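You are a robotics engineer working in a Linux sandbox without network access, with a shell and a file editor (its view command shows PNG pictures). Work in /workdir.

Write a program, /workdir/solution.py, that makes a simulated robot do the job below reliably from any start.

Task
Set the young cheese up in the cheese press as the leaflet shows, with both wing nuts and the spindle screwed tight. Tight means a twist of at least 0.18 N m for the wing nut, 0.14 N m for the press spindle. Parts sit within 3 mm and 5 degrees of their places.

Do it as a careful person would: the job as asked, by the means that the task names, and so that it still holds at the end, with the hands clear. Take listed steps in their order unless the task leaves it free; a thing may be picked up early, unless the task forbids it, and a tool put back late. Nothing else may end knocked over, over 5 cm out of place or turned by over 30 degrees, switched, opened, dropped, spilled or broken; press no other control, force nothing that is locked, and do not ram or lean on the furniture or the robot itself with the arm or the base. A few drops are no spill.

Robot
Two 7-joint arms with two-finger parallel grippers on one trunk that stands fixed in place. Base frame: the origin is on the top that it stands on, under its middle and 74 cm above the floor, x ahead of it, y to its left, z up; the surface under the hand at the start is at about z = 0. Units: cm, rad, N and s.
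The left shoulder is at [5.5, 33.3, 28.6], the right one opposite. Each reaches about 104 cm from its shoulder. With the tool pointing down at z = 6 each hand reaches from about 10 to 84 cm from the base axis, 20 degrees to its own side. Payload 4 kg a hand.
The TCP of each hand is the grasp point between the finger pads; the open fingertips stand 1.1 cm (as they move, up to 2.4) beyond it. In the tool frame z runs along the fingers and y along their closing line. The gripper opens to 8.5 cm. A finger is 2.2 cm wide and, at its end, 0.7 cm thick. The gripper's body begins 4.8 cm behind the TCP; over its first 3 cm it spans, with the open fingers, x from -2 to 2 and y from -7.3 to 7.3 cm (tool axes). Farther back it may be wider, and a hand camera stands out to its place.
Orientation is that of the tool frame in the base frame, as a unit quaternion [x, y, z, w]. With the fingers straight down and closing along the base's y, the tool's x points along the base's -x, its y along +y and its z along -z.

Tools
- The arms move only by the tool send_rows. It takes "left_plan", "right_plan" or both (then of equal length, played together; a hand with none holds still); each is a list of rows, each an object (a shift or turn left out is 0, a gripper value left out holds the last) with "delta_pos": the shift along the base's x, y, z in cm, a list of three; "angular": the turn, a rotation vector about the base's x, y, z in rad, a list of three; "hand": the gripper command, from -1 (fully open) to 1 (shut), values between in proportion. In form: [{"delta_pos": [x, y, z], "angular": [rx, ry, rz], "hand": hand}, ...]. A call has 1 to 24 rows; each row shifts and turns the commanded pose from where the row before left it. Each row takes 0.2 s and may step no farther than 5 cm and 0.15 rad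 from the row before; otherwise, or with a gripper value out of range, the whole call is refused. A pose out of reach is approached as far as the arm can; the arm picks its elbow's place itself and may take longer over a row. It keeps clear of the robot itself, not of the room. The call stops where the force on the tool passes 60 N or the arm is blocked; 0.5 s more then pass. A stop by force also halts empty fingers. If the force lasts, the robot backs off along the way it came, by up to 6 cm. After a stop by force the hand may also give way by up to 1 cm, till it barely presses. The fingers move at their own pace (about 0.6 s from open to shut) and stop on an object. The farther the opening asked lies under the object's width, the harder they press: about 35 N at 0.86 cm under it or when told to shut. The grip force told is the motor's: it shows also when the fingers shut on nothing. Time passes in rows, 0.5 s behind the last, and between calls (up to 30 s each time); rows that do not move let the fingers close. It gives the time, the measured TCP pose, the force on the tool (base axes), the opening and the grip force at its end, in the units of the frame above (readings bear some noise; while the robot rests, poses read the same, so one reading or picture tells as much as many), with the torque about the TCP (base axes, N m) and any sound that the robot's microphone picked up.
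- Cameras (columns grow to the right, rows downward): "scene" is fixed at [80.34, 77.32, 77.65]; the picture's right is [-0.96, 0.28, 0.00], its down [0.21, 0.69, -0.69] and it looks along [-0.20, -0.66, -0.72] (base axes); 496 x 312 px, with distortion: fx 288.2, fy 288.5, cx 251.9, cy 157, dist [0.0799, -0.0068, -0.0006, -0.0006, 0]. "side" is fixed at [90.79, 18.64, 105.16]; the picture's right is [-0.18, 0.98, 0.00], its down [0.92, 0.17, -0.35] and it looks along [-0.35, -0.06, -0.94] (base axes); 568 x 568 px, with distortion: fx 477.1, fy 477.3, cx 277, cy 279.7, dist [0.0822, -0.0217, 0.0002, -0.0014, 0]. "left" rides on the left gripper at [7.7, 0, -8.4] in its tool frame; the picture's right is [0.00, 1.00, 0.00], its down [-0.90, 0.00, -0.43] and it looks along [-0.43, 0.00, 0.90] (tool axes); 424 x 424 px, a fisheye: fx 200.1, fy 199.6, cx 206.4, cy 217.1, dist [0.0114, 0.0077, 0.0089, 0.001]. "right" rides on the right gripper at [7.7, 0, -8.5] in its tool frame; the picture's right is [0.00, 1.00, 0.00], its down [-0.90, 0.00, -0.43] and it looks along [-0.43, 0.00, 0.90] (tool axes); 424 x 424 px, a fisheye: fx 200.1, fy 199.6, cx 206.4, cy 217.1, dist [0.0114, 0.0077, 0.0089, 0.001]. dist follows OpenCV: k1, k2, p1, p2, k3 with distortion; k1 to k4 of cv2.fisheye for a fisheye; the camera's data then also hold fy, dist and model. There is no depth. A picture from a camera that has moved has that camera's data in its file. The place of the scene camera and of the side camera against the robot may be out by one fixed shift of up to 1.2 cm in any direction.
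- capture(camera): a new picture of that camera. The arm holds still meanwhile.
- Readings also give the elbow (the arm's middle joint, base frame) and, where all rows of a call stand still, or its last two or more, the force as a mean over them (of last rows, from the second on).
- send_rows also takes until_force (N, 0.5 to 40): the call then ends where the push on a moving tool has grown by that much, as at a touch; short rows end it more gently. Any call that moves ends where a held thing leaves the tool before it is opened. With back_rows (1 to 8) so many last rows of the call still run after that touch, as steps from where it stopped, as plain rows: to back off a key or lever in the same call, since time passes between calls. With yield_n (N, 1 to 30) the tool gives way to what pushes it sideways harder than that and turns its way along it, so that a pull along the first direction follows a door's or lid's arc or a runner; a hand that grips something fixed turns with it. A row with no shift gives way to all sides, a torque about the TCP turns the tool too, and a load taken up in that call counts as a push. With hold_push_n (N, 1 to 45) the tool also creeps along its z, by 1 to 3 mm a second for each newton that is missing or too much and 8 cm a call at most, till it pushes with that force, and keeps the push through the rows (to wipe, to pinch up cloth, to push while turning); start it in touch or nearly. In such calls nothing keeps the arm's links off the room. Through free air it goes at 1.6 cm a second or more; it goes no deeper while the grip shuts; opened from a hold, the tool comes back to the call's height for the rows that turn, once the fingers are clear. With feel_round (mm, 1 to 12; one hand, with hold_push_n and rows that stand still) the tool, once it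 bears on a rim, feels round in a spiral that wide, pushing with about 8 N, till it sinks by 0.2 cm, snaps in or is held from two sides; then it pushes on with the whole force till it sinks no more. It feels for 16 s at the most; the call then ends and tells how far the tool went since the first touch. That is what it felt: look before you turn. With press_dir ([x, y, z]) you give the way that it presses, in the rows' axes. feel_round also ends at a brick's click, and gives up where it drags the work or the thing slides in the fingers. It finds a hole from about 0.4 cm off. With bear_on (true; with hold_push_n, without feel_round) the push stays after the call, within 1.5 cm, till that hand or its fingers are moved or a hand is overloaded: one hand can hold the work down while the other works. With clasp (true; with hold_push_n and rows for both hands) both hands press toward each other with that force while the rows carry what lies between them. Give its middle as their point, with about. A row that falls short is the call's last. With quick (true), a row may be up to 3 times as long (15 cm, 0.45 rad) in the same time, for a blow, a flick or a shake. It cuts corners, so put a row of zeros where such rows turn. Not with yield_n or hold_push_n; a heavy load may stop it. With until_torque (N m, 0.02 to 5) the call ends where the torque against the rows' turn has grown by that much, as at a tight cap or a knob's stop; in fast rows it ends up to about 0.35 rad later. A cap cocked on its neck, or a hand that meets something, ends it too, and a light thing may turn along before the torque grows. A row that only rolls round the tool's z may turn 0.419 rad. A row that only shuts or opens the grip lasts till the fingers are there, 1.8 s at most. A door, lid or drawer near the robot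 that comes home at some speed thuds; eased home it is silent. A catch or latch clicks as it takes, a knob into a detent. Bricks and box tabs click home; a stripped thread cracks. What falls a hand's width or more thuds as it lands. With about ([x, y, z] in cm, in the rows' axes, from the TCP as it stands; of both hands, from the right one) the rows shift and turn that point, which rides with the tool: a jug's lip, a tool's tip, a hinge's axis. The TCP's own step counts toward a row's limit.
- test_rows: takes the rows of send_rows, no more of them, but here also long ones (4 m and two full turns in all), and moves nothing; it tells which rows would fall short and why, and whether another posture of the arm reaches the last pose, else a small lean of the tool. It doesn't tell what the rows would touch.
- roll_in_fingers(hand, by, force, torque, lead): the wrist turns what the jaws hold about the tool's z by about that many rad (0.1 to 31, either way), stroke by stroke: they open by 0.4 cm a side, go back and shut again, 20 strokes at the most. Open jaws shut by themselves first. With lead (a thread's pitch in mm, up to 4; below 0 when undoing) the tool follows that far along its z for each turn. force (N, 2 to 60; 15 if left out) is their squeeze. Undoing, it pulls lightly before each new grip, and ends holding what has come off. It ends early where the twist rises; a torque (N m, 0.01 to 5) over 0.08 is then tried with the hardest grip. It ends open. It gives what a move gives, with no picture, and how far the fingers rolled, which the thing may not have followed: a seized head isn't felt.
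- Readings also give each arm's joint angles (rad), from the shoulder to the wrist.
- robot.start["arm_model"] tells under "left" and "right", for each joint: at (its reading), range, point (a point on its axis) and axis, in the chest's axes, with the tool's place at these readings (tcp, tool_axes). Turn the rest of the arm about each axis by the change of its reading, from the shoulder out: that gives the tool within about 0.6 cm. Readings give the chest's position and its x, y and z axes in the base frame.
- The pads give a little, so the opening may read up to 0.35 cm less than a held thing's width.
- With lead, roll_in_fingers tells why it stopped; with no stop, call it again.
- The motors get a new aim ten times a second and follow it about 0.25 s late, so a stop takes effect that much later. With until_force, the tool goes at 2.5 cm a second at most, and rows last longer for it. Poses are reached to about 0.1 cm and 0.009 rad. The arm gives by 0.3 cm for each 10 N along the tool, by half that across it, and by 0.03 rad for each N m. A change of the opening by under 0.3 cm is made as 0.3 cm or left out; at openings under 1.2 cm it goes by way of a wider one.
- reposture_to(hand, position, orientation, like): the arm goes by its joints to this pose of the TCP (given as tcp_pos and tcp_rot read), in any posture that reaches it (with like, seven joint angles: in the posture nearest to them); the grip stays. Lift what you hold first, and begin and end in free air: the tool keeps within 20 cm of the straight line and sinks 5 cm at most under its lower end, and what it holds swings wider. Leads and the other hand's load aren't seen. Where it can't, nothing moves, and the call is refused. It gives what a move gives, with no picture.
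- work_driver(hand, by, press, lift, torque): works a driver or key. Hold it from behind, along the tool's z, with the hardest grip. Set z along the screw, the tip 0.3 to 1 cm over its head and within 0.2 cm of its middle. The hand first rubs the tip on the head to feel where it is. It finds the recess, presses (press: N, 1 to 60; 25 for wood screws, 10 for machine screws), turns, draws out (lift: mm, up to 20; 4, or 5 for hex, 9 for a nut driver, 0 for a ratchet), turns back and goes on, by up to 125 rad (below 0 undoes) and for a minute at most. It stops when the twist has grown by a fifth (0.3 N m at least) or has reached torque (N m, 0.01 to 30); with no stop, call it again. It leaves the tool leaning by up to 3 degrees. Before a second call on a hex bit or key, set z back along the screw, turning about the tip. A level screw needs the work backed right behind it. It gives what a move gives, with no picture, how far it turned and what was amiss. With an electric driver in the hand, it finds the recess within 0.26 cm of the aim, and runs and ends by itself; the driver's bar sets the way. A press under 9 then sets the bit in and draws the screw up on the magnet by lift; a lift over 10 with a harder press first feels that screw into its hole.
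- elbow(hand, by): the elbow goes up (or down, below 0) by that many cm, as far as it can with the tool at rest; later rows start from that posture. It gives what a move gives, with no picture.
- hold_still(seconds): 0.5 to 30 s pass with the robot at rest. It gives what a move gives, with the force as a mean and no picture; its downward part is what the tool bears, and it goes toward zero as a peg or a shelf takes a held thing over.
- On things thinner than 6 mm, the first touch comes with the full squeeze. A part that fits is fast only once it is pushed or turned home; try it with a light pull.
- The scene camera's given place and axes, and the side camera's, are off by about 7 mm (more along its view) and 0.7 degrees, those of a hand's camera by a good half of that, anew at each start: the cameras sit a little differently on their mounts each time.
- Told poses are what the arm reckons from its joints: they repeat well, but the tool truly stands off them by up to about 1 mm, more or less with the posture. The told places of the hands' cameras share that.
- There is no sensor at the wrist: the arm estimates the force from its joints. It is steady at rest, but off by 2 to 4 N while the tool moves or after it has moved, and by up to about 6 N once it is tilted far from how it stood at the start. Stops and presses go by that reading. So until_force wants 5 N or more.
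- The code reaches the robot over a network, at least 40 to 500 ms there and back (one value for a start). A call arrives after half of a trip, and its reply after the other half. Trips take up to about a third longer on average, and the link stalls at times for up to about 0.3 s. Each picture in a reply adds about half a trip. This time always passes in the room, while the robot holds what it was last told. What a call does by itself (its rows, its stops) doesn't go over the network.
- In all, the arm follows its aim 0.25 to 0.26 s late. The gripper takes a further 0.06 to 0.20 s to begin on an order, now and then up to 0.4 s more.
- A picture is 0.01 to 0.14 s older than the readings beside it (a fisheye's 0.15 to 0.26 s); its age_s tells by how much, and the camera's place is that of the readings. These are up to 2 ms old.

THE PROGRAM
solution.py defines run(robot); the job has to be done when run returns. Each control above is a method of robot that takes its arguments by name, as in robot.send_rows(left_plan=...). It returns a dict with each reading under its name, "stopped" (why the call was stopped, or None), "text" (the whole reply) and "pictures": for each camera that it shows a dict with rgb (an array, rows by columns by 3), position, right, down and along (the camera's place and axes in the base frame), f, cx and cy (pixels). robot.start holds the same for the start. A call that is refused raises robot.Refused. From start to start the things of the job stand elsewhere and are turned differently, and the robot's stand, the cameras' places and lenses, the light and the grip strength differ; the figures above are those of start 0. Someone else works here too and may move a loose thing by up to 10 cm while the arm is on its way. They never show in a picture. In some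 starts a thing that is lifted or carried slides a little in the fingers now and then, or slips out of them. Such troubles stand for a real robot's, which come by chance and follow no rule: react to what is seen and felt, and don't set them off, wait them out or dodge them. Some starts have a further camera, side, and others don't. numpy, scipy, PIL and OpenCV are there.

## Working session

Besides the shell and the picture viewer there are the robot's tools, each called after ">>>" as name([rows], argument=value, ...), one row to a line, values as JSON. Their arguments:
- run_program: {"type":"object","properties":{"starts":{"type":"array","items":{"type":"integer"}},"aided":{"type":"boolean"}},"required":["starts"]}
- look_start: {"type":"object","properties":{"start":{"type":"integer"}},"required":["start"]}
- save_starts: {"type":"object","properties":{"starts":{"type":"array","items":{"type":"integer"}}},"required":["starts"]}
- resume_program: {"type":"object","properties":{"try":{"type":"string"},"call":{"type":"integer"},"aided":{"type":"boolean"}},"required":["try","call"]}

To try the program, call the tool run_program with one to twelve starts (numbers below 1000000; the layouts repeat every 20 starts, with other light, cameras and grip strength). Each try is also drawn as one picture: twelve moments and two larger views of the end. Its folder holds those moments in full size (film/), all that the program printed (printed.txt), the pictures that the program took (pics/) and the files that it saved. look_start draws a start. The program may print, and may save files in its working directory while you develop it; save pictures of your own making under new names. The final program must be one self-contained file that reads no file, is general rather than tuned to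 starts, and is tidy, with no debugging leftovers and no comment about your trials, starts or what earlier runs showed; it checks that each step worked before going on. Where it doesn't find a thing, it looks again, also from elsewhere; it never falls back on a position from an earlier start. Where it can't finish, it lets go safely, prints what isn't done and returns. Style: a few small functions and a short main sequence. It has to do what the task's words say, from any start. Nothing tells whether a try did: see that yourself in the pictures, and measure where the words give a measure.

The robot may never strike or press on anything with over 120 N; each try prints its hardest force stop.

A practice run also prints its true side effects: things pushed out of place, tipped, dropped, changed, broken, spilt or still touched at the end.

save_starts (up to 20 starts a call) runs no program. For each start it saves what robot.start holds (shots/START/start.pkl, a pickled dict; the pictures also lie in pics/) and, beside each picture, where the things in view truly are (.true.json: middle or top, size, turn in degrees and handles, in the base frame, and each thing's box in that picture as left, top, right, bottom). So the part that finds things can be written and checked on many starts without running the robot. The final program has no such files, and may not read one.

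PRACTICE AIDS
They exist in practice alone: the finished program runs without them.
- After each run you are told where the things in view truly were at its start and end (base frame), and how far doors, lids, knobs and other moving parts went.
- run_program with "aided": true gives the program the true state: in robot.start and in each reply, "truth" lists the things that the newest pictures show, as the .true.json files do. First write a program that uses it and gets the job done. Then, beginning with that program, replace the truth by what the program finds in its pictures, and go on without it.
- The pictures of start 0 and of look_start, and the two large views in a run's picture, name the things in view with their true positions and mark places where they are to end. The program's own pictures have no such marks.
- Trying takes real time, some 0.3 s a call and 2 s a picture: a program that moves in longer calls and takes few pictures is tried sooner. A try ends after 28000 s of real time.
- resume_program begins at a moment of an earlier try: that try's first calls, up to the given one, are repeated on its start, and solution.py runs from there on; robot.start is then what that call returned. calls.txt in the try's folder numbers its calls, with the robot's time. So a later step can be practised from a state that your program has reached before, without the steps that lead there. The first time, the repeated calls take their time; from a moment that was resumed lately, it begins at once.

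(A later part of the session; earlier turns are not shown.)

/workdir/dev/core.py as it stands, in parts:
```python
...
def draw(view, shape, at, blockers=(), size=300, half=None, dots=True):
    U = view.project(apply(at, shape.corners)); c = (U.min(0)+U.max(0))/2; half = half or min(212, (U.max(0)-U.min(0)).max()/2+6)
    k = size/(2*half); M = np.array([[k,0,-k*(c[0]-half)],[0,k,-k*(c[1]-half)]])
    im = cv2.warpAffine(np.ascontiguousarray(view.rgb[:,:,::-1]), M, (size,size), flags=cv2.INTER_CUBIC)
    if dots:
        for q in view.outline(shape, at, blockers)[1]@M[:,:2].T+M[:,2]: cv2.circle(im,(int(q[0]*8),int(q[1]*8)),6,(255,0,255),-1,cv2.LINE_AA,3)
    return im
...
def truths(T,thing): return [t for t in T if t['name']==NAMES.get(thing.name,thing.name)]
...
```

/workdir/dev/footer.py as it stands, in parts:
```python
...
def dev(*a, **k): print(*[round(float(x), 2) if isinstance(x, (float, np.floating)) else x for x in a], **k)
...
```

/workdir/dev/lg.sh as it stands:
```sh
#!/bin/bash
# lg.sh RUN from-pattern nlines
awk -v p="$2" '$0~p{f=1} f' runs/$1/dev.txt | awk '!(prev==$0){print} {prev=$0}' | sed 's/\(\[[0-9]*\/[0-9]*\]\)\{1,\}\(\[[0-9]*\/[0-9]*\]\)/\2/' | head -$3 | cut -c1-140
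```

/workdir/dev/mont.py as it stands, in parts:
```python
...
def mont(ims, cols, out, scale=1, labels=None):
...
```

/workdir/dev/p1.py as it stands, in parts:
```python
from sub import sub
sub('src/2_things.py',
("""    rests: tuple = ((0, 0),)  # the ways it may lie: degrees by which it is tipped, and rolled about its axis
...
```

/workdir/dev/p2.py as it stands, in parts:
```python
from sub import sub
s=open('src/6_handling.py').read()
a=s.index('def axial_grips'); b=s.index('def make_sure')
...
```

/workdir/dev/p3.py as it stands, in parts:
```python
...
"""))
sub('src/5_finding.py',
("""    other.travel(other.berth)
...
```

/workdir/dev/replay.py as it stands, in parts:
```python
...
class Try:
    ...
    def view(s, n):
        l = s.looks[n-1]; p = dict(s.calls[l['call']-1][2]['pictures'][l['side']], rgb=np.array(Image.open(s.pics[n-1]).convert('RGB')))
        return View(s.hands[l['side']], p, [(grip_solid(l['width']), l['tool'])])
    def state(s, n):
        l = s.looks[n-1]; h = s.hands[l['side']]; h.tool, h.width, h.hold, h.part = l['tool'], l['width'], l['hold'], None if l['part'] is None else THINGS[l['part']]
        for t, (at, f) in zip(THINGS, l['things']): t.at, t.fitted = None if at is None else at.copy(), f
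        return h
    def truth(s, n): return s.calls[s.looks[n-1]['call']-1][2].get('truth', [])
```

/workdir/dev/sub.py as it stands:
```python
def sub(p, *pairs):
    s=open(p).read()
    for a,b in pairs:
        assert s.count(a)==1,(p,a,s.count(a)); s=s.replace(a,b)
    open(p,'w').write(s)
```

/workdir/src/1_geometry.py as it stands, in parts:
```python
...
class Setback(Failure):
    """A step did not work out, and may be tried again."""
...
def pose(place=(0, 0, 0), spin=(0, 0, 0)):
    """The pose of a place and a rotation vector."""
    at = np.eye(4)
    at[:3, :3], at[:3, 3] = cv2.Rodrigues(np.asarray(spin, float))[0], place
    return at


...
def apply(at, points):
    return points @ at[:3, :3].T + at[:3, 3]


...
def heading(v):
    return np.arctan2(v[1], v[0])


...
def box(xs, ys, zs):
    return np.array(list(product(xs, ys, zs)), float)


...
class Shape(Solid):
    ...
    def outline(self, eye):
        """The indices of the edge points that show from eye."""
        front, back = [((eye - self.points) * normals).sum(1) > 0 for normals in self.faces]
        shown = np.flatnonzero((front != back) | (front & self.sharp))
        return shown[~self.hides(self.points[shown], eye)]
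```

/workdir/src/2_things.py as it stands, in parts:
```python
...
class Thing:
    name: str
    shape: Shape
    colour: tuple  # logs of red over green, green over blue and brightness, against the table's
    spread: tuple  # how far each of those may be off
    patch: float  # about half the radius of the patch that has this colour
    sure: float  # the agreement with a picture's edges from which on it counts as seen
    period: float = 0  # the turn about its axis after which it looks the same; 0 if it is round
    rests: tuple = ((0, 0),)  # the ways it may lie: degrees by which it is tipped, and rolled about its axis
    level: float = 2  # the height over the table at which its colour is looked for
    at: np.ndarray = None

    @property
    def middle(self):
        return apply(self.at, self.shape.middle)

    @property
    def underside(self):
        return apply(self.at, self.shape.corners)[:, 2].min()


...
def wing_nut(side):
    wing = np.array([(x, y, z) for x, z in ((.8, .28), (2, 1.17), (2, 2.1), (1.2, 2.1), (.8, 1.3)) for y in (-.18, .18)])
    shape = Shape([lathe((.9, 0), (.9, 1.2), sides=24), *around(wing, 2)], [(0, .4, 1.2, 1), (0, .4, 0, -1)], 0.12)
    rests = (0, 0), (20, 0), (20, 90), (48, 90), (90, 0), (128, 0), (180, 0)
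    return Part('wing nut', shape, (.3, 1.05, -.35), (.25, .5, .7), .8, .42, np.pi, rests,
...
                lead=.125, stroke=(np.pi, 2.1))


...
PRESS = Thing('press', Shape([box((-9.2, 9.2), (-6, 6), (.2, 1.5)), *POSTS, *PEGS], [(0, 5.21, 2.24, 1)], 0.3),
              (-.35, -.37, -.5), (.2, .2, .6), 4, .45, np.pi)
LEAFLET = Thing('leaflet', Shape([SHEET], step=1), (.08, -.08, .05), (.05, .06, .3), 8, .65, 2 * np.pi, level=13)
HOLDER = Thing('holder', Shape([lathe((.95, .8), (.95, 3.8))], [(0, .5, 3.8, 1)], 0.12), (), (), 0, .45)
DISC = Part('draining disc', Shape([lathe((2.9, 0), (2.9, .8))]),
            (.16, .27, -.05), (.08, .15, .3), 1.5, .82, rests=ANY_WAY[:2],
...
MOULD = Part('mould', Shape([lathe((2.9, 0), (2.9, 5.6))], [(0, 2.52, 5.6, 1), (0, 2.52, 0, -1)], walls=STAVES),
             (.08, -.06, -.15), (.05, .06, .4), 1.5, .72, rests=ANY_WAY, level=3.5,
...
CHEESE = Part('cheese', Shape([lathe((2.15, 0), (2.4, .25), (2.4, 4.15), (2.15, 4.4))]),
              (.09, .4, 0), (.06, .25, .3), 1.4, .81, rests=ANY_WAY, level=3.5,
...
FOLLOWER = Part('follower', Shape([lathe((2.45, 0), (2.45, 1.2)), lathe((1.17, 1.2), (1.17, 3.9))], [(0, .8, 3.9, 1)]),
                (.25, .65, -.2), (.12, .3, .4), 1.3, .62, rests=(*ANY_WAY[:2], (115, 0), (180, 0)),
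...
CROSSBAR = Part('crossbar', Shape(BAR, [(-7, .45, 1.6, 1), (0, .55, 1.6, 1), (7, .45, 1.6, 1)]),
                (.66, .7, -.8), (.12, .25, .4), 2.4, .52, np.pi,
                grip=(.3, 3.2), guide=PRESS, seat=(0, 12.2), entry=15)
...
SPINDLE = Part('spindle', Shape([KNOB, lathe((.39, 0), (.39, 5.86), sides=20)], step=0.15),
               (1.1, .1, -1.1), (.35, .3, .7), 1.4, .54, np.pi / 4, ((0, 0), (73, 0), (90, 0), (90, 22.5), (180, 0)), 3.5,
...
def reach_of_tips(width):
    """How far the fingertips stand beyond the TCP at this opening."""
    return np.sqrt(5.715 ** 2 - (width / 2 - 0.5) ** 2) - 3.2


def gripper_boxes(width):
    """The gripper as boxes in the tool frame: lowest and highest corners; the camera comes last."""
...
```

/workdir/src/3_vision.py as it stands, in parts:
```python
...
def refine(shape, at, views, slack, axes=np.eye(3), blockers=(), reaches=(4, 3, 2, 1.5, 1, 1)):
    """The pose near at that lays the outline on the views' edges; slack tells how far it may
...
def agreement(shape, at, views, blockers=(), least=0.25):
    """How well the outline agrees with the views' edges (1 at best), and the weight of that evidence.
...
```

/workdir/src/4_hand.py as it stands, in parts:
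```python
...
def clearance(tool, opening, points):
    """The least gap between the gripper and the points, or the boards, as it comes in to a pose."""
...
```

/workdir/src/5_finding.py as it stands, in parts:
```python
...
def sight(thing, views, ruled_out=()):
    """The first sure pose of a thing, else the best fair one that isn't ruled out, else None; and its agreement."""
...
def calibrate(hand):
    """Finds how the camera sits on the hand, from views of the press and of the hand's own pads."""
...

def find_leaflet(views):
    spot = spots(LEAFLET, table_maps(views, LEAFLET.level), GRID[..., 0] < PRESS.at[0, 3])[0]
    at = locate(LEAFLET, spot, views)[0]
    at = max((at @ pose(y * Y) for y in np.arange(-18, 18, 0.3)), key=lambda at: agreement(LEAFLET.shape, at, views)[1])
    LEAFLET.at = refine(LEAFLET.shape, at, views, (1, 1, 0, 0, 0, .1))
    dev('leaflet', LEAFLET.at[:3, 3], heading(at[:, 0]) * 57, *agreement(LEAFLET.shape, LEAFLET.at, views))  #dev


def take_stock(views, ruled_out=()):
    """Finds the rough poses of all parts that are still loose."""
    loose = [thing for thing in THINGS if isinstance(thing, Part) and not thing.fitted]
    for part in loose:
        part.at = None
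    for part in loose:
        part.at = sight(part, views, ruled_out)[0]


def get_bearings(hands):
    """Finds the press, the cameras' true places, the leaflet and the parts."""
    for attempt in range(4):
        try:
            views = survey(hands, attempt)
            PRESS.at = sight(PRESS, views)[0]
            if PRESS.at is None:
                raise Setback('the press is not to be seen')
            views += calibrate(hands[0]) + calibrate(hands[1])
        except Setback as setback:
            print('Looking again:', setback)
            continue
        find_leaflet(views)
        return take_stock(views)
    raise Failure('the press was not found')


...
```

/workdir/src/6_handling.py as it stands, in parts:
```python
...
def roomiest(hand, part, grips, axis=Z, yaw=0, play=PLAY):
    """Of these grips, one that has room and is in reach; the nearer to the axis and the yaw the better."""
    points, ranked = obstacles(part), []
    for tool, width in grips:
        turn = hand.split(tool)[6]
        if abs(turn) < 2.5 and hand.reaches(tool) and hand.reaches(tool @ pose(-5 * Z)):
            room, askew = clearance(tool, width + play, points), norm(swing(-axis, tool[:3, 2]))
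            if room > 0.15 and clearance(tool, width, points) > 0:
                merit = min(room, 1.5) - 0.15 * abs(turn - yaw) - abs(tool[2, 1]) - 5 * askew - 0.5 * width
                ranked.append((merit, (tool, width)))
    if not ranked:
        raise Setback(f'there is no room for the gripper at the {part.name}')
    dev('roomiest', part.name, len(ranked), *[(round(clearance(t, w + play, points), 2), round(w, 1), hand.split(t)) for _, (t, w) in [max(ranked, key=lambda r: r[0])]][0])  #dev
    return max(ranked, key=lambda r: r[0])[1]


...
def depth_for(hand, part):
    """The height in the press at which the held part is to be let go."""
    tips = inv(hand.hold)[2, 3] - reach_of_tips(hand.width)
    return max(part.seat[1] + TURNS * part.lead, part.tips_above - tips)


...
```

View /workdir/tmp/o1.png

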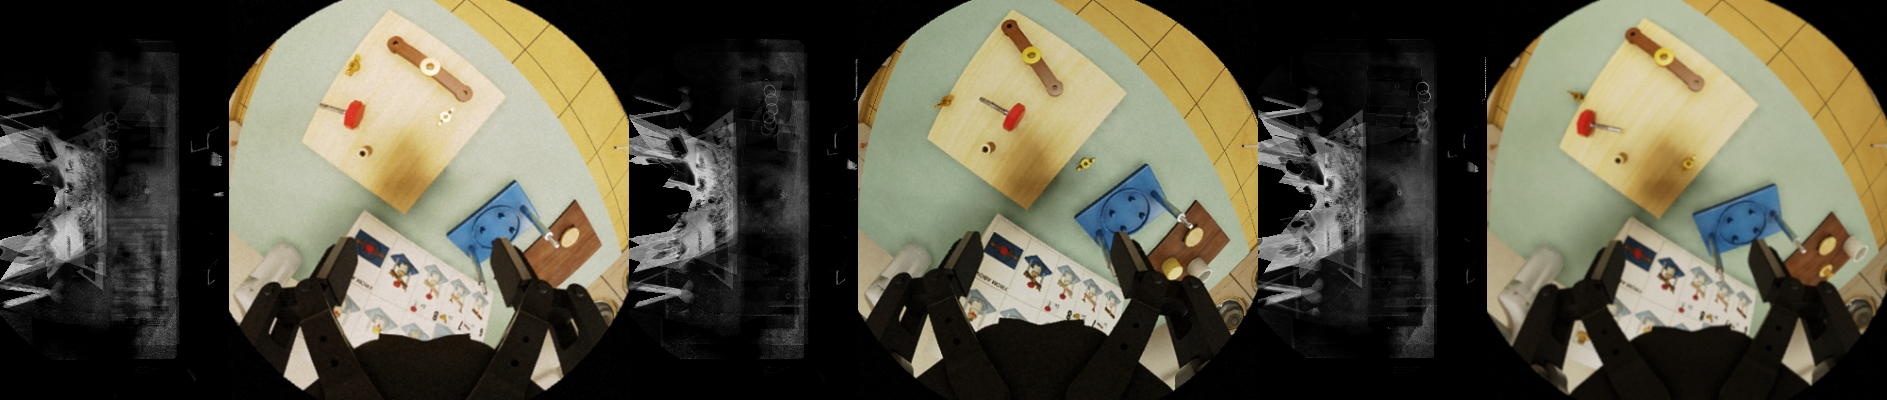

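```bash
cd /workdir && export OMP_NUM_THREADS=1 && cat > dev/p4.py <<'E'
from sub import sub
s=open('src/5_finding.py').read()
a=s.index('def find_leaflet'); b=s.index('def take_stock')
s=s[:a]+'''def find_leaflet(views):
    """The pose of the leaflet behind the press, or None: first the line of its foot, then its place along that."""
    def evidence(at):
        return agreement(LEAFLET.shape, at, views)[1]

    starts = product(np.arange(10, PRESS.at[0, 3] - 12, 2), np.arange(-.3, .31, .1))
    feet = [refine(LEAFLET.shape, pose([x, PRESS.at[1, 3], 0], yaw * Z), views[::2], (2, 0, 0, 0, 0, .1), reaches=(5, 3, 2, 1))
            for x, yaw in starts]
    at = max((at @ pose(y * Y) for at in sorted(feet, key=evidence)[-2:] for y in np.arange(-20, 20, 0.4)), key=evidence)
    at = refine(LEAFLET.shape, at, views, (1, 1, 0, 0, 0, .1))
    dev('leaflet', at[:3, 3], heading(at[:, 0]) * 57, *agreement(LEAFLET.shape, at, views))  #dev
    return at if agreement(LEAFLET.shape, at, views)[0] >= LEAFLET.sure else None


'''+s[b:]
open('src/5_finding.py','w').write(s)
sub('src/5_finding.py',
("""            views += calibrate(hands[0]) + calibrate(hands[1])
        except Setback as setback:
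            print('Looking again:', setback)
            continue
        find_leaflet(views)
        return take_stock(views)
""","""            views += calibrate(hands[0]) + calibrate(hands[1])
            LEAFLET.at = find_leaflet(views)
            if LEAFLET.at is None and attempt == 0:
                raise Setback('the leaflet is not to be seen')
            return take_stock(views)
        except Setback as setback:
            print('Looking again:', setback)
"""))
sub('src/2_things.py',
("""    colour: tuple  # logs of red over green, green over blue and brightness, against the table's
    spread: tuple  # how far each of those may be off
    patch: float  # about half the radius of the patch that has this colour
    sure: float  # the agreement with a picture's edges from which on it counts as seen
""","""    sure: float  # the agreement with a picture's edges from which on it counts as seen
    colour: tuple = None  # logs of red over green, green over blue and brightness, against the table's
    spread: tuple = None  # how far each of those may be off
    patch: float = 0  # about half the radius of the patch that has this colour
"""),
("shape, (.3, 1.05, -.35), (.25, .5, .7), .8, .42,","shape, .42, (.3, 1.05, -.35), (.25, .5, .7), .8,"),
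("(-.35, -.37, -.5), (.2, .2, .6), 4, .45,",".45, (-.35, -.37, -.5), (.2, .2, .6), 4,"),
("(.08, -.08, .05), (.05, .06, .3), 8, .65, 2 * np.pi, level=13)",".4)"),
("(), (), 0, .45)",".45)"),
("(.16, .27, -.05), (.08, .15, .3), 1.5, .82,",".81, (.16, .27, -.05), (.08, .15, .3), 1.5,"),
("(.08, -.06, -.15), (.05, .06, .4), 1.5, .72,",".72, (.08, -.06, -.15), (.05, .06, .4), 1.5,"),
("(.09, .4, 0), (.06, .25, .3), 1.4, .81,",".81, (.09, .4, 0), (.06, .25, .3), 1.4,"),
("(.25, .65, -.2), (.12, .3, .4), 1.3, .62,",".62, (.25, .65, -.2), (.12, .3, .4), 1.3,"),
("(.66, .7, -.8), (.12, .25, .4), 2.4, .52,",".52, (.66, .7, -.8), (.12, .25, .4), 2.4,"),
("(1.1, .1, -1.1), (.35, .3, .7), 1.4, .54,",".54, (1.1, .1, -1.1), (.35, .3, .7), 1.4,"),
)
sub('src/6_handling.py',
("if room > 0.15 and clearance(tool, width, points) > 0:","if room > 0.15 and (hand.part or clearance(tool, width, points) > 0):"),
("""    tips = inv(hand.hold)[2, 3] - reach_of_tips(hand.width)
""","""    tips = min(apply(inv(hand.hold), box(*finger.T))[:, 2].min() for finger in gripper_boxes(hand.width)[:2])
"""))
E
python3 dev/p4.py; cat > dev/q3.py <<'E'
from replay import *
import sys
for run in sys.argv[1:]:
    T=Try(run[5:]); T.state(19); LEAFLET.at=None
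    views=[T.view(n) for n in (1,2,3,4,5,6,7,8,9,10,11,14,15,16)]
    t0=time.time(); print(run,end=' '); find_leaflet(views)
print(time.time()-t0)
E
ls -d runs/024_* runs/023_start{2,5,10,11,15,19} runs/021_* | xargs -n 5 -P 4 python3 dev/q3.py; nproc
```

```text
runs/023_start11 leaflet [19.32  4.06  0.  ] 2.98 0.65 251.04
runs/023_start15 leaflet [19.44 -6.6   0.  ] 0.91 0.6 206.97
runs/023_start19 leaflet [19.57 -6.26 -0.  ] 1.44 0.57 179.62
runs/023_start2 leaflet [24.84 -5.73  0.  ] -0.04 0.59 213.99
runs/023_start5 leaflet [19.6  -1.41  0.  ] 2.95 0.6 206.73
6.718124151229858
runs/021_start0 leaflet [24.67  7.97 -0.  ] 1.76 0.59 209.83
runs/021_start1 leaflet [19.82  3.16  0.  ] -0.93 0.64 236.55
runs/021_start3 leaflet [26.81 -9.79  0.  ] -1.44 0.62 233.86
runs/021_start4 leaflet [19.68  0.62  0.  ] 1.21 0.61 219.91
runs/023_start10 leaflet [24.69  7.71  0.  ] -5.18 0.66 252.53
7.462218999862671
runs/024_start18 leaflet [24.8  -0.43  0.  ] -0.08 0.56 171.58
runs/024_start6 leaflet [24.81 -5.69  0.  ] -0.04 0.6 215.99
runs/024_start7 leaflet [19.66  5.79 -0.  ] -0.07 0.64 240.93
runs/024_start8 leaflet [27.09  6.19  0.  ] -0.63 0.64 246.46
runs/024_start9 leaflet [24.95  3.43 -0.  ] 0.04 0.67 268.91
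6.770906925201416
runs/024_start12 leaflet [24.47 -0.31  0.  ] -0.4 0.56 177.85
runs/024_start13 leaflet [24.88 -1.72 -0.  ] -0.09 0.62 230.1
runs/024_start14 leaflet [24.64 11.37 -0.  ] -4.69 0.65 234.09
runs/024_start16 leaflet [24.77  1.28  0.  ] -6.63 0.62 224.65
runs/024_start17 leaflet [24.57 -1.04  0.  ] -7.1 0.6 208.61
6.387465238571167
1
```

```bash
cd /workdir && export OMP_NUM_THREADS=1 && dev/lg.sh 024_start16 "in place. crossbar" 45 | cut -c1-110; ls runs/024_start16/film
```

```text
in place? crossbar [ 34.14 -13.87 -11.46] 4.2
roomiest crossbar 84 1.52 2.2 [64.51 26.27  3.41 -0.    0.    0.   -1.41]
[315/67]  recheck crossbar [0.01 0.01 0.01] 3.9 0.66
  last view 0.66
[318/68]  recheck crossbar [-0.1   0.01  0.  ] 0.9 0.64
  last view 0.55
closed crossbar 2.19
Trying the crossbar again: the crossbar needs more room round it
[338/71]  guess crossbar [49.42 26.47  2.39] 3 0.34
  guess crossbar [50.06 27.77  1.02] 4 0.39
  guess crossbar [49.68 25.88  1.45] 5 0.39
  guess crossbar [69.35 14.25  3.81] 29 0.67
[348/74]  guess crossbar [64.91 17.03  3.  ] 6 0.18
  guess crossbar [48.98 28.62 -0.79] 10 0.31
  guess crossbar [50.2  25.2   1.84] 18 0.27
  guess crossbar [64.13 18.73 -0.35] 24 0.22
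  guess crossbar [35.1  -3.35  0.53] 12 0.03
  guess crossbar [ 62.01 -13.57   2.01] 6 0.02
[375/82]  recheck press [-0.17 -0.04  0.  ] 0.3 0.51
  guess crossbar [ 46.61 -26.22  -0.39] 12 0.21
  guess crossbar [ 46.35 -19.49  -0.32] 22 0.31
  guess crossbar [49.07 26.71  0.68] 22 0.52
  guess spindle [61.31 29.79  2.79] 89 0.64
  guess wing nut [50.43 39.41  0.94] 6 0.43
  guess wing nut [56.21 18.25  0.65] 9 0.47
[387/85]  guess crossbar [49.75 26.51  0.99] 2 0.41
  guess crossbar [49.51 25.95  1.29] 6 0.34
  guess crossbar [49.77 27.42  1.02] 5 0.35
  guess crossbar [72.53 16.55  2.3 ] 7 0.39
  guess crossbar [67.1  35.    2.82] 40 0.78
[397/88]  guess crossbar [70.8  34.07 -0.21] 4 0.17
  guess crossbar [48.29 23.54 -0.21] 3 0.26
  guess crossbar [49.43 26.67  1.55] 30 0.4
  guess crossbar [56.94 58.5  -0.01] 5 0.35
  guess crossbar [62.02 41.47  2.34] 3 0.23
[424/96]  recheck press [0.05 0.02 0.  ] 0.1 0.63
  guess crossbar [ 60.97 -42.03  -1.  ] 2 0.33
  guess crossbar [ 69.14 -26.65   2.  ] 41 0.17
  guess crossbar [ 47.8  -41.67   0.24] 42 0.42
  guess crossbar [ 38.14 -33.08   1.  ] 13 0.25
  guess crossbar [49.73 26.91  0.2 ] 4 0.49
  guess crossbar [49.62 26.75  1.15] 3 0.47
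  guess crossbar [59.29 41.29  1.14] 18 0.22
  guess crossbar [39.13 52.63  0.46] 7 0.23
  guess spindle [61.28 29.71  2.76] 88 0.61
00_0s.png
01_42s.png
02_64s.png
03_103s.png
04_143s.png
05_228s.png
06_288s.png
07_398s.png
08_552s.png
09_722s.png
10_802s.png
11_912s.png
```

```bash
cd /workdir && export OMP_NUM_THREADS=1 && cat > dev/q4.py <<'E'
from replay import *
T=Try('024_start16'); h=T.state(69); views=[T.view(n) for n in (69,70,71)]
print(truths(T.truth(70),CROSSBAR))
ims=[cv2.resize(v.rgb[...,::-1],(480,480)) for v in views]
at,fit=sight(CROSSBAR,views); ims+=[draw(v,CROSSBAR.shape,at,size=480,half=212) for v in views]
mont(ims,3,'tmp/o1.png')
for v in views: print(len(v.outline(CROSSBAR.shape,at)[0]), agreement(CROSSBAR.shape,at,[v],least=.5))
E
python3 dev/q4.py
```

```text
[{'name': 'crossbar', 'centre': [50.0, 26.6, 2.4], 'size': [16.8, 3.2, 1.6], 'yaw': 84.0, 'tilt': 90, 'foot_top_z': [0.6, 4.2]}]
  guess crossbar [49.42 26.47  2.39] 3 0.34
  guess crossbar [50.06 27.77  1.02] 4 0.39
  guess crossbar [49.68 25.88  1.45] 5 0.39
  guess crossbar [69.9  16.99  3.52] 29 0.58
233 (np.float64(0.5759429836954063), np.float64(10.672953967869365))
0 (np.float64(0.0), np.float64(-15.929217659628245))
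21 (np.float64(0.012329408346490423), np.float64(-15.95067313920044))
```

View /workdir/tmp/o1.png

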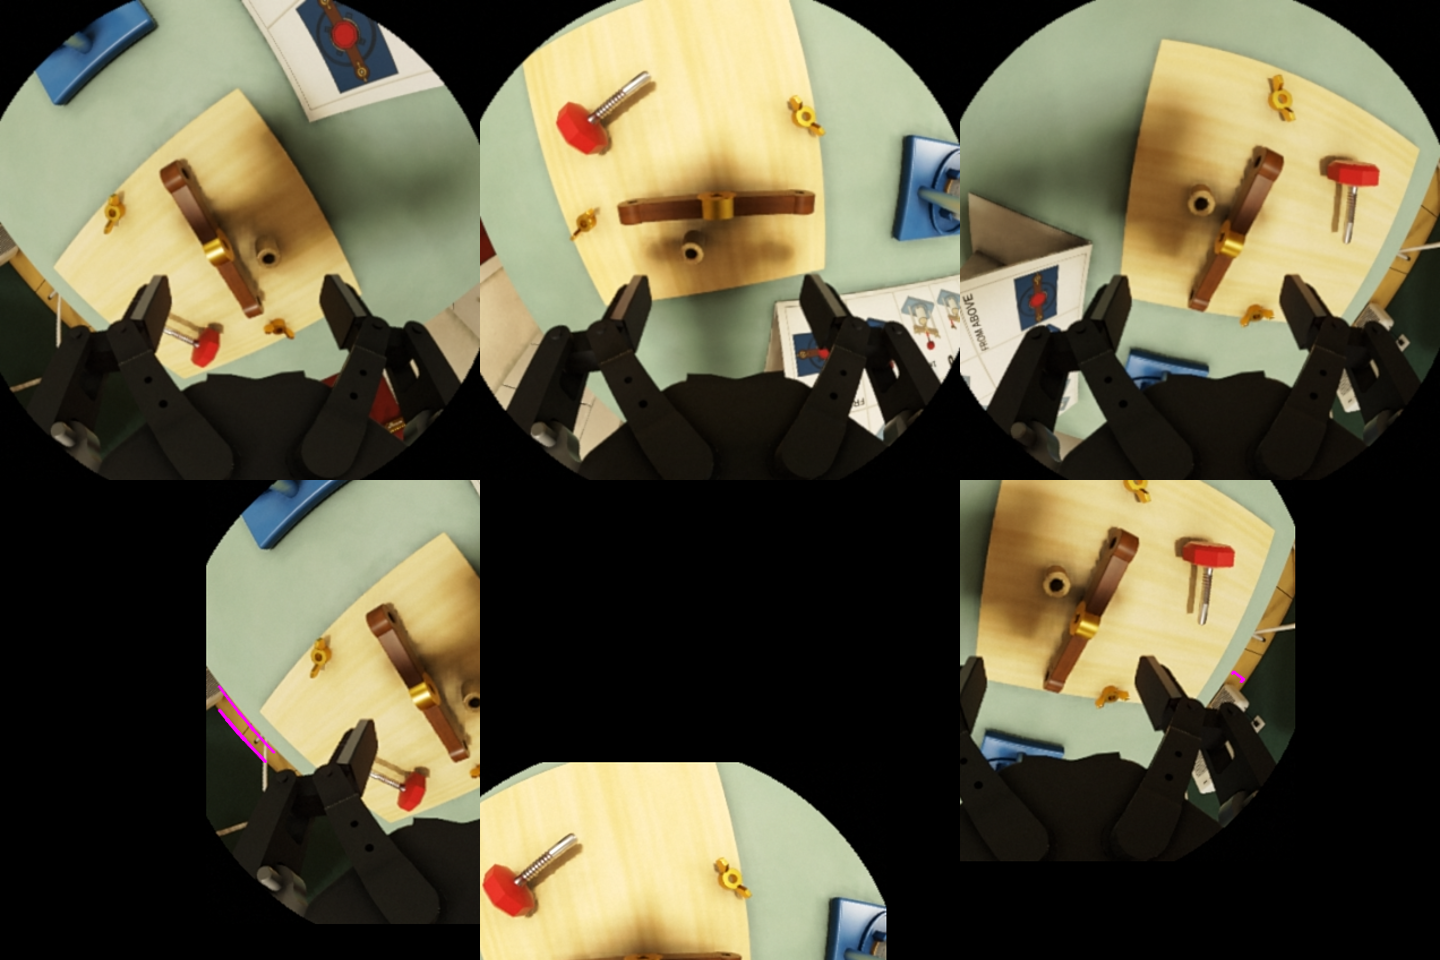

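```bash
cd /workdir && export OMP_NUM_THREADS=1 && for s in 6 7 9; do echo "== $s"; grep -n -B7 "slipped" runs/024_start$s/dev.txt | cut -c1-130; done
```

```text
== 6
80-  last view 0.82
81-[223/53]  recheck follower [ 0.01 -0.    0.01] 0.2 0.82
82-  last view 0.71
83-closed follower 2.4
84-roomiest follower 19 0.7 2.4 [44.07 -7.27 11.33  0.    0.   -0.   -0.06]
85-TEXT heard: thud
86-STOP 227 stopped in row 8 (right hand): the held thing left the tool; the commanded pose is now the measured one
87:Trying the follower again: the follower slipped out of the fingers
--
200-  last view 0.55
201-[512/105]  recheck wing nut [ 0.02  0.04 -0.01] 1.6 0.54
202-  last view 0.58
203-closed wing nut 1.8
204-roomiest wing nut 19 0.99 1.8 [45.63 -0.65 17.36 -0.03 -0.01  0.    1.5 ]
205-TEXT heard: thud
206-STOP 517 stopped in row 1 (left hand): the held thing left the tool; the commanded pose is now the measured one
207:Trying the wing nut again: the wing nut slipped out of the fingers
--
212-roomiest wing nut 9 1.12 2.3 [45.1   5.01  2.6  -0.3   0.03  0.    2.11]
213-[549/112]  recheck wing nut [-0.01  0.    0.05] 79.3 0.57
214-  last view 0.58
215-[552/113]  recheck wing nut [-0.02  0.    0.02] 78.4 0.59
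216-  last view 0.64
217-closed wing nut 1.68
218-STOP 554 stopped in row 11 (left hand): the held thing left the tool; the commanded pose is now the measured one
219:Trying the wing nut again: the wing nut slipped out of the fingers
== 7
134-  last view 0.53
135-[377/81]  recheck wing nut [0.02 0.06 0.03] 1.8 0.57
136-  last view 0.65
137-closed wing nut 1.8
138-roomiest wing nut 19 0.91 1.8 [51.36 -2.34 17.36 -0.04  0.01  0.    1.64]
139-TEXT heard: thud
140-STOP 380 stopped in row 6 (left hand): the held thing left the tool; the commanded pose is now the measured one
141:Trying the wing nut again: the wing nut slipped out of the fingers
== 9
123-  last view 0.56
124-[328/73]  recheck wing nut [ 0.02 -0.    0.  ] 0.7 0.55
125-  last view 0.57
126-closed wing nut 1.8
127-roomiest wing nut 19 0.99 1.8 [58.86 -1.74 17.45 -0.03  0.01  0.    1.5 ]
128-TEXT heard: thud
129-STOP 332 stopped in row 16 (left hand): the held thing left the tool; the commanded pose is now the measured one
130:Trying the wing nut again: the wing nut slipped out of the fingers
```

```bash
cd /workdir && ls && wc -l src/*.py && cat src/1_geometry.py src/2_things.py
```

```text
build.py
dev
pics
runs
shots
solution.py
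src
start0
tmp
  158 src/1_geometry.py
  105 src/2_things.py
  215 src/3_vision.py
  171 src/4_hand.py
  223 src/5_finding.py
  244 src/6_handling.py
   65 src/7_job.py
 1181 total
"""Sets the young cheese up in the cheese press, as the leaflet shows.

Things are found by laying the outlines of their shapes on the edges in the hand cameras' pictures.
Lengths are in cm and a pose is a 4 x 4 matrix. A thing's own frame has its origin in the middle of
its underside, and its z along the axis that ends up vertical.
"""
from contextlib import suppress
from copy import copy
from dataclasses import dataclass
from itertools import product

import cv2
import numpy as np
from numpy.lib.stride_tricks import sliding_window_view
from numpy.linalg import inv, norm
from scipy.ndimage import gaussian_filter, maximum_filter, minimum_filter
from scipy.spatial import ConvexHull, KDTree
from scipy.spatial.transform import Rotation

X, Y, Z = np.eye(3)


class Failure(Exception):
    """The job cannot be finished."""


class Setback(Failure):
    """A step did not work out, and may be tried again."""


# ---------------------------------------------------------------- geometry

def pose(place=(0, 0, 0), spin=(0, 0, 0)):
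    """The pose of a place and a rotation vector."""
    at = np.eye(4)
    at[:3, :3], at[:3, 3] = cv2.Rodrigues(np.asarray(spin, float))[0], place
    return at


def spin_of(at):
    return Rotation.from_matrix(at[:3, :3]).as_rotvec()


def apply(at, points):
    return points @ at[:3, :3].T + at[:3, 3]


def unit(v):
    return v / (norm(v, axis=-1, keepdims=True) + 1e-12)


def wrap(angle, period=2 * np.pi):
    return (angle + period / 2) % period - period / 2


def heading(v):
    return np.arctan2(v[1], v[0])


def swing(a, b):
    """The shortest rotation vector that turns direction a into direction b."""
    return unit(np.cross(a, b)) * np.arctan2(norm(np.cross(a, b)), a @ b)


def tilt(at):
    return np.degrees(np.arccos(np.clip(at[2, 2], -1, 1)))


def turned(at, pivot, spin):
    return pose(pivot, spin) @ pose(-pivot) @ at


def aimed(place, z, x):
    """The pose at place whose z lies along z, and whose x lies as near to x as it can."""
    at, y = pose(place), unit(np.cross(z, x))
    at[:3, :3] = np.column_stack([np.cross(y, unit(z)), y, unit(z)])
    return at


def downward(place, yaw):
    """A tool pose with the fingers straight down and the camera toward yaw."""
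    return pose(place, yaw * Z) @ pose(spin=np.pi * X)


def box(xs, ys, zs):
    return np.array(list(product(xs, ys, zs)), float)


def lathe(*profile, x=0, sides=32):
    """The corners of a turned piece, from the (radius, height) pairs of its profile."""
    a = (np.arange(sides) + 0.5) * 2 * np.pi / sides
    return np.vstack([np.c_[x + r * np.cos(a), r * np.sin(a), np.full(sides, z)] for r, z in profile])


def around(piece, count, first=0):
    return [apply(pose(spin=(first + 2 * np.pi * k / count) * Z), piece) for k in range(count)]


def hull_edges(piece, step):
    """Rows of point, tangent, the normals of the two faces, length and sharpness, along all edges."""
    hull = ConvexHull(piece)
    normals = hull.equations[:, :3]
    for i, k in np.ndindex(hull.neighbors.shape):
        j = hull.neighbors[i, k]
        bend = normals[i] @ normals[j]
        if j > i and bend < 0.9999:
            a, b = piece[np.delete(hull.simplices[i], k)]
            n = max(1, round(norm(b - a) / step))
            for t in (np.arange(n) + 0.5) / n:
                yield [*(a + t * (b - a)), *unit(b - a), *normals[i], *normals[j], norm(b - a) / n, bend < 0.9]


def rim_edges(x, radius, z, up, step):
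    """The same rows for the rim of a hole in a face that looks up (1) or down (-1)."""
    n = round(2 * np.pi * radius / step)
    for a in np.arange(n) * 2 * np.pi / n:
        c, s = np.cos(a), np.sin(a)
        yield [x + radius * c, radius * s, z, -s, c, 0, 0, 0, up, 0, 0, up, 2 * np.pi * radius / n, True]


class Solid:
    """Convex pieces that block the view."""

    def __init__(self, pieces):
        faces = [np.unique(ConvexHull(piece).equations.round(5), axis=0) for piece in pieces]
        self.planes, self.firsts = np.vstack(faces).astype(np.float32), np.cumsum([0] + [len(f) for f in faces[:-1]])

    def hides(self, points, eye):
        """For each point, whether the line from it to eye passes through a piece."""
        heights = self.planes[:, :3] @ np.vstack([points, eye]).T.astype(np.float32) + self.planes[:, 3:] + 0.02
        falls = heights[:, :-1] - heights[:, -1:] + 1e-7
        cuts = heights[:, :-1] / falls
        enter = np.maximum.reduceat(np.where(falls > 0, cuts, 0), self.firsts)
        leave = np.minimum.reduceat(np.where(falls < 0, cuts, 1), self.firsts)
        return (enter < leave).any(0)


class Shape(Solid):
    """Convex pieces and the rims of holes, with points along their edges and over their faces."""

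    def __init__(self, pieces, rims=(), step=0.2, walls=None):
        super().__init__(walls or pieces)
        rows = [row for piece in pieces for row in hull_edges(piece, step)]
        rows += [row for rim in rims for row in rim_edges(*rim, step)]
        self.points, self.tangents, *self.faces, rest = np.hsplit(np.array(rows, float), [3, 6, 9, 12])
        self.lengths, self.sharp = rest[:, 0], rest[:, 1] > 0
        self.corners = np.vstack(pieces)
        mix = np.random.default_rng(0).dirichlet
        inside = [mix(np.full(len(p), 2 / len(p)), int(ConvexHull(p).area)) @ p for p in pieces]
        self.cloud = np.vstack([self.corners, self.points[::5], *inside])
        self.middle = np.vstack(inside)[:, 2].mean() * Z
        self.radius = norm(self.corners - self.middle, axis=1).max()

    def outline(self, eye):
        """The indices of the edge points that show from eye."""
        front, back = [((eye - self.points) * normals).sum(1) > 0 for normals in self.faces]
        shown = np.flatnonzero((front != back) | (front & self.sharp))
        return shown[~self.hides(self.points[shown], eye)]


# ---------------------------------------------------------------- the things

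@dataclass(eq=False)
class Thing:
    name: str
    shape: Shape
    sure: float  # the agreement with a picture's edges from which on it counts as seen
    colour: tuple = None  # logs of red over green, green over blue and brightness, against the table's
    spread: tuple = None  # how far each of those may be off
    patch: float = 0  # about half the radius of the patch that has this colour
    period: float = 0  # the turn about its axis after which it looks the same; 0 if it is round
    rests: tuple = ((0, 0),)  # the ways it may lie: degrees by which it is tipped, and rolled about its axis
    level: float = 2  # the height over the table at which its colour is looked for
    at: np.ndarray = None

    @property
    def middle(self):
        return apply(self.at, self.shape.middle)

    @property
    def underside(self):
        return apply(self.at, self.shape.corners)[:, 2].min()


@dataclass(eq=False)
class Part(Thing):
    grip: tuple = None  # held along its axis: the fingertips' height on it, and its width there
    pinch: tuple = None  # held from the side: the heights that the fingers' middle may have, and its width
    squeeze: float = 9  # how far under its width the fingers are told to go
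    guide: Thing = None  # what it goes into or onto
    seat: tuple = None  # its place in the press: along the line of the posts, and up
    entry: float = 0  # the height of its underside where it starts to go in
    tips_above: float = 0  # how low the fingertips may go with it
    lead: float = 0  # the pitch of its thread, which takes TURNS turns
    stroke: tuple = None  # to screw it down: the turn of one stroke, and the fingers' opening in it
    tight: bool = False
    fitted: bool = False


def wing_nut(side):
    wing = np.array([(x, y, z) for x, z in ((.8, .28), (2, 1.17), (2, 2.1), (1.2, 2.1), (.8, 1.3)) for y in (-.18, .18)])
    shape = Shape([lathe((.9, 0), (.9, 1.2), sides=24), *around(wing, 2)], [(0, .4, 1.2, 1), (0, .4, 0, -1)], 0.12)
    rests = (0, 0), (20, 0), (20, 90), (48, 90), (90, 0), (128, 0), (180, 0)
    return Part('wing nut', shape, .42, (.3, 1.05, -.35), (.25, .5, .7), .8, np.pi, rests,
                grip=(.35, 1.8), pinch=([1.6], 4), guide=PRESS, seat=(7 * side, 13.8), entry=15,
                lead=.125, stroke=(np.pi, 2.1))


TURNS = 6
ANY_WAY = (0, 0), (15, 0), (90, 0)
POSTS = [lathe(*profile, x=x, sides=20) for x in (-7, 7)
         for profile in (((.71, 1.8), (.71, 12.2)), ((.39, 12.2), (.39, 14.93), (.33, 15)))]
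PEGS = around(box((3.03, 3.76), (-.46, .46), (1.8, 3.4)), 4, np.pi / 4)
STAVES = around(np.array([(r, r * y, z) for r in (2.5, 2.8) for y in (-.2, .2) for z in (0, 5.58)]), 16)
SHEET = np.array([(x, y, z) for x, z in ((9.6, 0), (9.4, 0), (-9.4, 26.5), (-9.6, 26.5)) for y in (-21, 21)])
BAR = [box((-7, 7), (-1.1, 1.1), (0, 1.6)), lathe((1.6, 0), (1.6, 1.6)), *around(lathe((1.4, 0), (1.4, 1.6), x=7), 2)]
KNOB = lathe((1.2, 5.86), (2.5, 6.22), (2.5, 7.42), (2, 7.78), sides=8)

PRESS = Thing('press', Shape([box((-9.2, 9.2), (-6, 6), (.2, 1.5)), *POSTS, *PEGS], [(0, 5.21, 2.24, 1)], 0.3),
              .45, (-.35, -.37, -.5), (.2, .2, .6), 4, np.pi)
LEAFLET = Thing('leaflet', Shape([SHEET], step=1), .4)
HOLDER = Thing('holder', Shape([lathe((.95, .8), (.95, 3.8))], [(0, .5, 3.8, 1)], 0.12), .45)
DISC = Part('draining disc', Shape([lathe((2.9, 0), (2.9, .8))]),
            .81, (.16, .27, -.05), (.08, .15, .3), 1.5, rests=ANY_WAY[:2],
            grip=(.05, 5.8), pinch=([.4], 5.8), squeeze=.35, guide=PRESS, seat=(0, 1.8), entry=3.4, tips_above=3.45)
MOULD = Part('mould', Shape([lathe((2.9, 0), (2.9, 5.6))], [(0, 2.52, 5.6, 1), (0, 2.52, 0, -1)], walls=STAVES),
             .72, (.08, -.06, -.15), (.05, .06, .4), 1.5, rests=ANY_WAY, level=3.5,
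             grip=(3.2, 5.8), pinch=([2.2], 5.8), squeeze=.35, guide=PRESS, seat=(0, 2.6), entry=3.4)
CHEESE = Part('cheese', Shape([lathe((2.15, 0), (2.4, .25), (2.4, 4.15), (2.15, 4.4))]),
              .81, (.09, .4, 0), (.06, .25, .3), 1.4, rests=ANY_WAY, level=3.5,
              grip=(3, 4.8), pinch=([1.8], 4.8), squeeze=.25, guide=MOULD, seat=(0, 2.6), entry=8.2, tips_above=8.5)
FOLLOWER = Part('follower', Shape([lathe((2.45, 0), (2.45, 1.2)), lathe((1.17, 1.2), (1.17, 3.9))], [(0, .8, 3.9, 1)]),
                .62, (.25, .65, -.2), (.12, .3, .4), 1.3, rests=(*ANY_WAY[:2], (115, 0), (180, 0)),
                grip=(1.8, 2.35), pinch=([.6], 4.9), guide=MOULD, seat=(0, 7), entry=8.2)
CROSSBAR = Part('crossbar', Shape(BAR, [(-7, .45, 1.6, 1), (0, .55, 1.6, 1), (7, .45, 1.6, 1)]),
                .52, (.66, .7, -.8), (.12, .25, .4), 2.4, np.pi,
                grip=(.3, 3.2), guide=PRESS, seat=(0, 12.2), entry=15)
NUTS = wing_nut(-1), wing_nut(1)
SPINDLE = Part('spindle', Shape([KNOB, lathe((.39, 0), (.39, 5.86), sides=20)], step=0.15),
               .54, (1.1, .1, -1.1), (.35, .3, .7), 1.4, np.pi / 4, ((0, 0), (73, 0), (90, 0), (90, 22.5), (180, 0)), 3.5,
               grip=(5.9, 4.62), pinch=([3.8, 2.9, 2, 4.4], .85), guide=CROSSBAR, seat=(0, 10.45), entry=13.8,
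               lead=.15, stroke=(.75 * np.pi, 4.45))
PARTS = DISC, MOULD, CHEESE, FOLLOWER, CROSSBAR, *NUTS, SPINDLE
THINGS = PRESS, LEAFLET, CROSSBAR, DISC, CHEESE, FOLLOWER, SPINDLE, MOULD, *NUTS  # the easiest to tell first


def reach_of_tips(width):
    """How far the fingertips stand beyond the TCP at this opening."""
    return np.sqrt(5.715 ** 2 - (width / 2 - 0.5) ** 2) - 3.2


def gripper_boxes(width):
    """The gripper as boxes in the tool frame: lowest and highest corners; the camera comes last."""
    tip, half, span = reach_of_tips(width), width / 2, 6.6 + 0.11 * width
    return np.array([[[-1.1, half, -1], [1.1, half + 0.75, tip]], [[-1.1, -half - 0.75, -1], [1.1, -half, tip]],
                     [[-1.1, half, -3], [1.1, half + 1.4, tip - 0.6]], [[-1.1, -half - 1.4, -3], [1.1, -half, tip - 0.6]],
                     [[-2, half, -5], [2, half + 3.2, tip - 3.7]], [[-2, -half - 3.2, -5], [2, -half, tip - 3.7]],
                     [[-2, -span, -10], [2, span, -4.5]], [[-5.6, -3.8, -16], [3.8, 3.8, -8.3]],
                     [[-4.6, -4.6, -35], [8.3, 4.6, -15]], [[3.8, -1.7, -12], [10, 1.7, -8.2]]])


PAD_SIDE = [(1.11, -2.68)] + [(.55 + .56 * np.cos(a), .52 + .56 * np.sin(a)) for a in np.linspace(0, np.pi / 2, 5)]
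OPEN_PADS = Shape(around(np.array([(s * x, y, z) for x, z in PAD_SIDE for s in (-1, 1) for y in (4.31, 4.95)]), 2), step=0.12)
```

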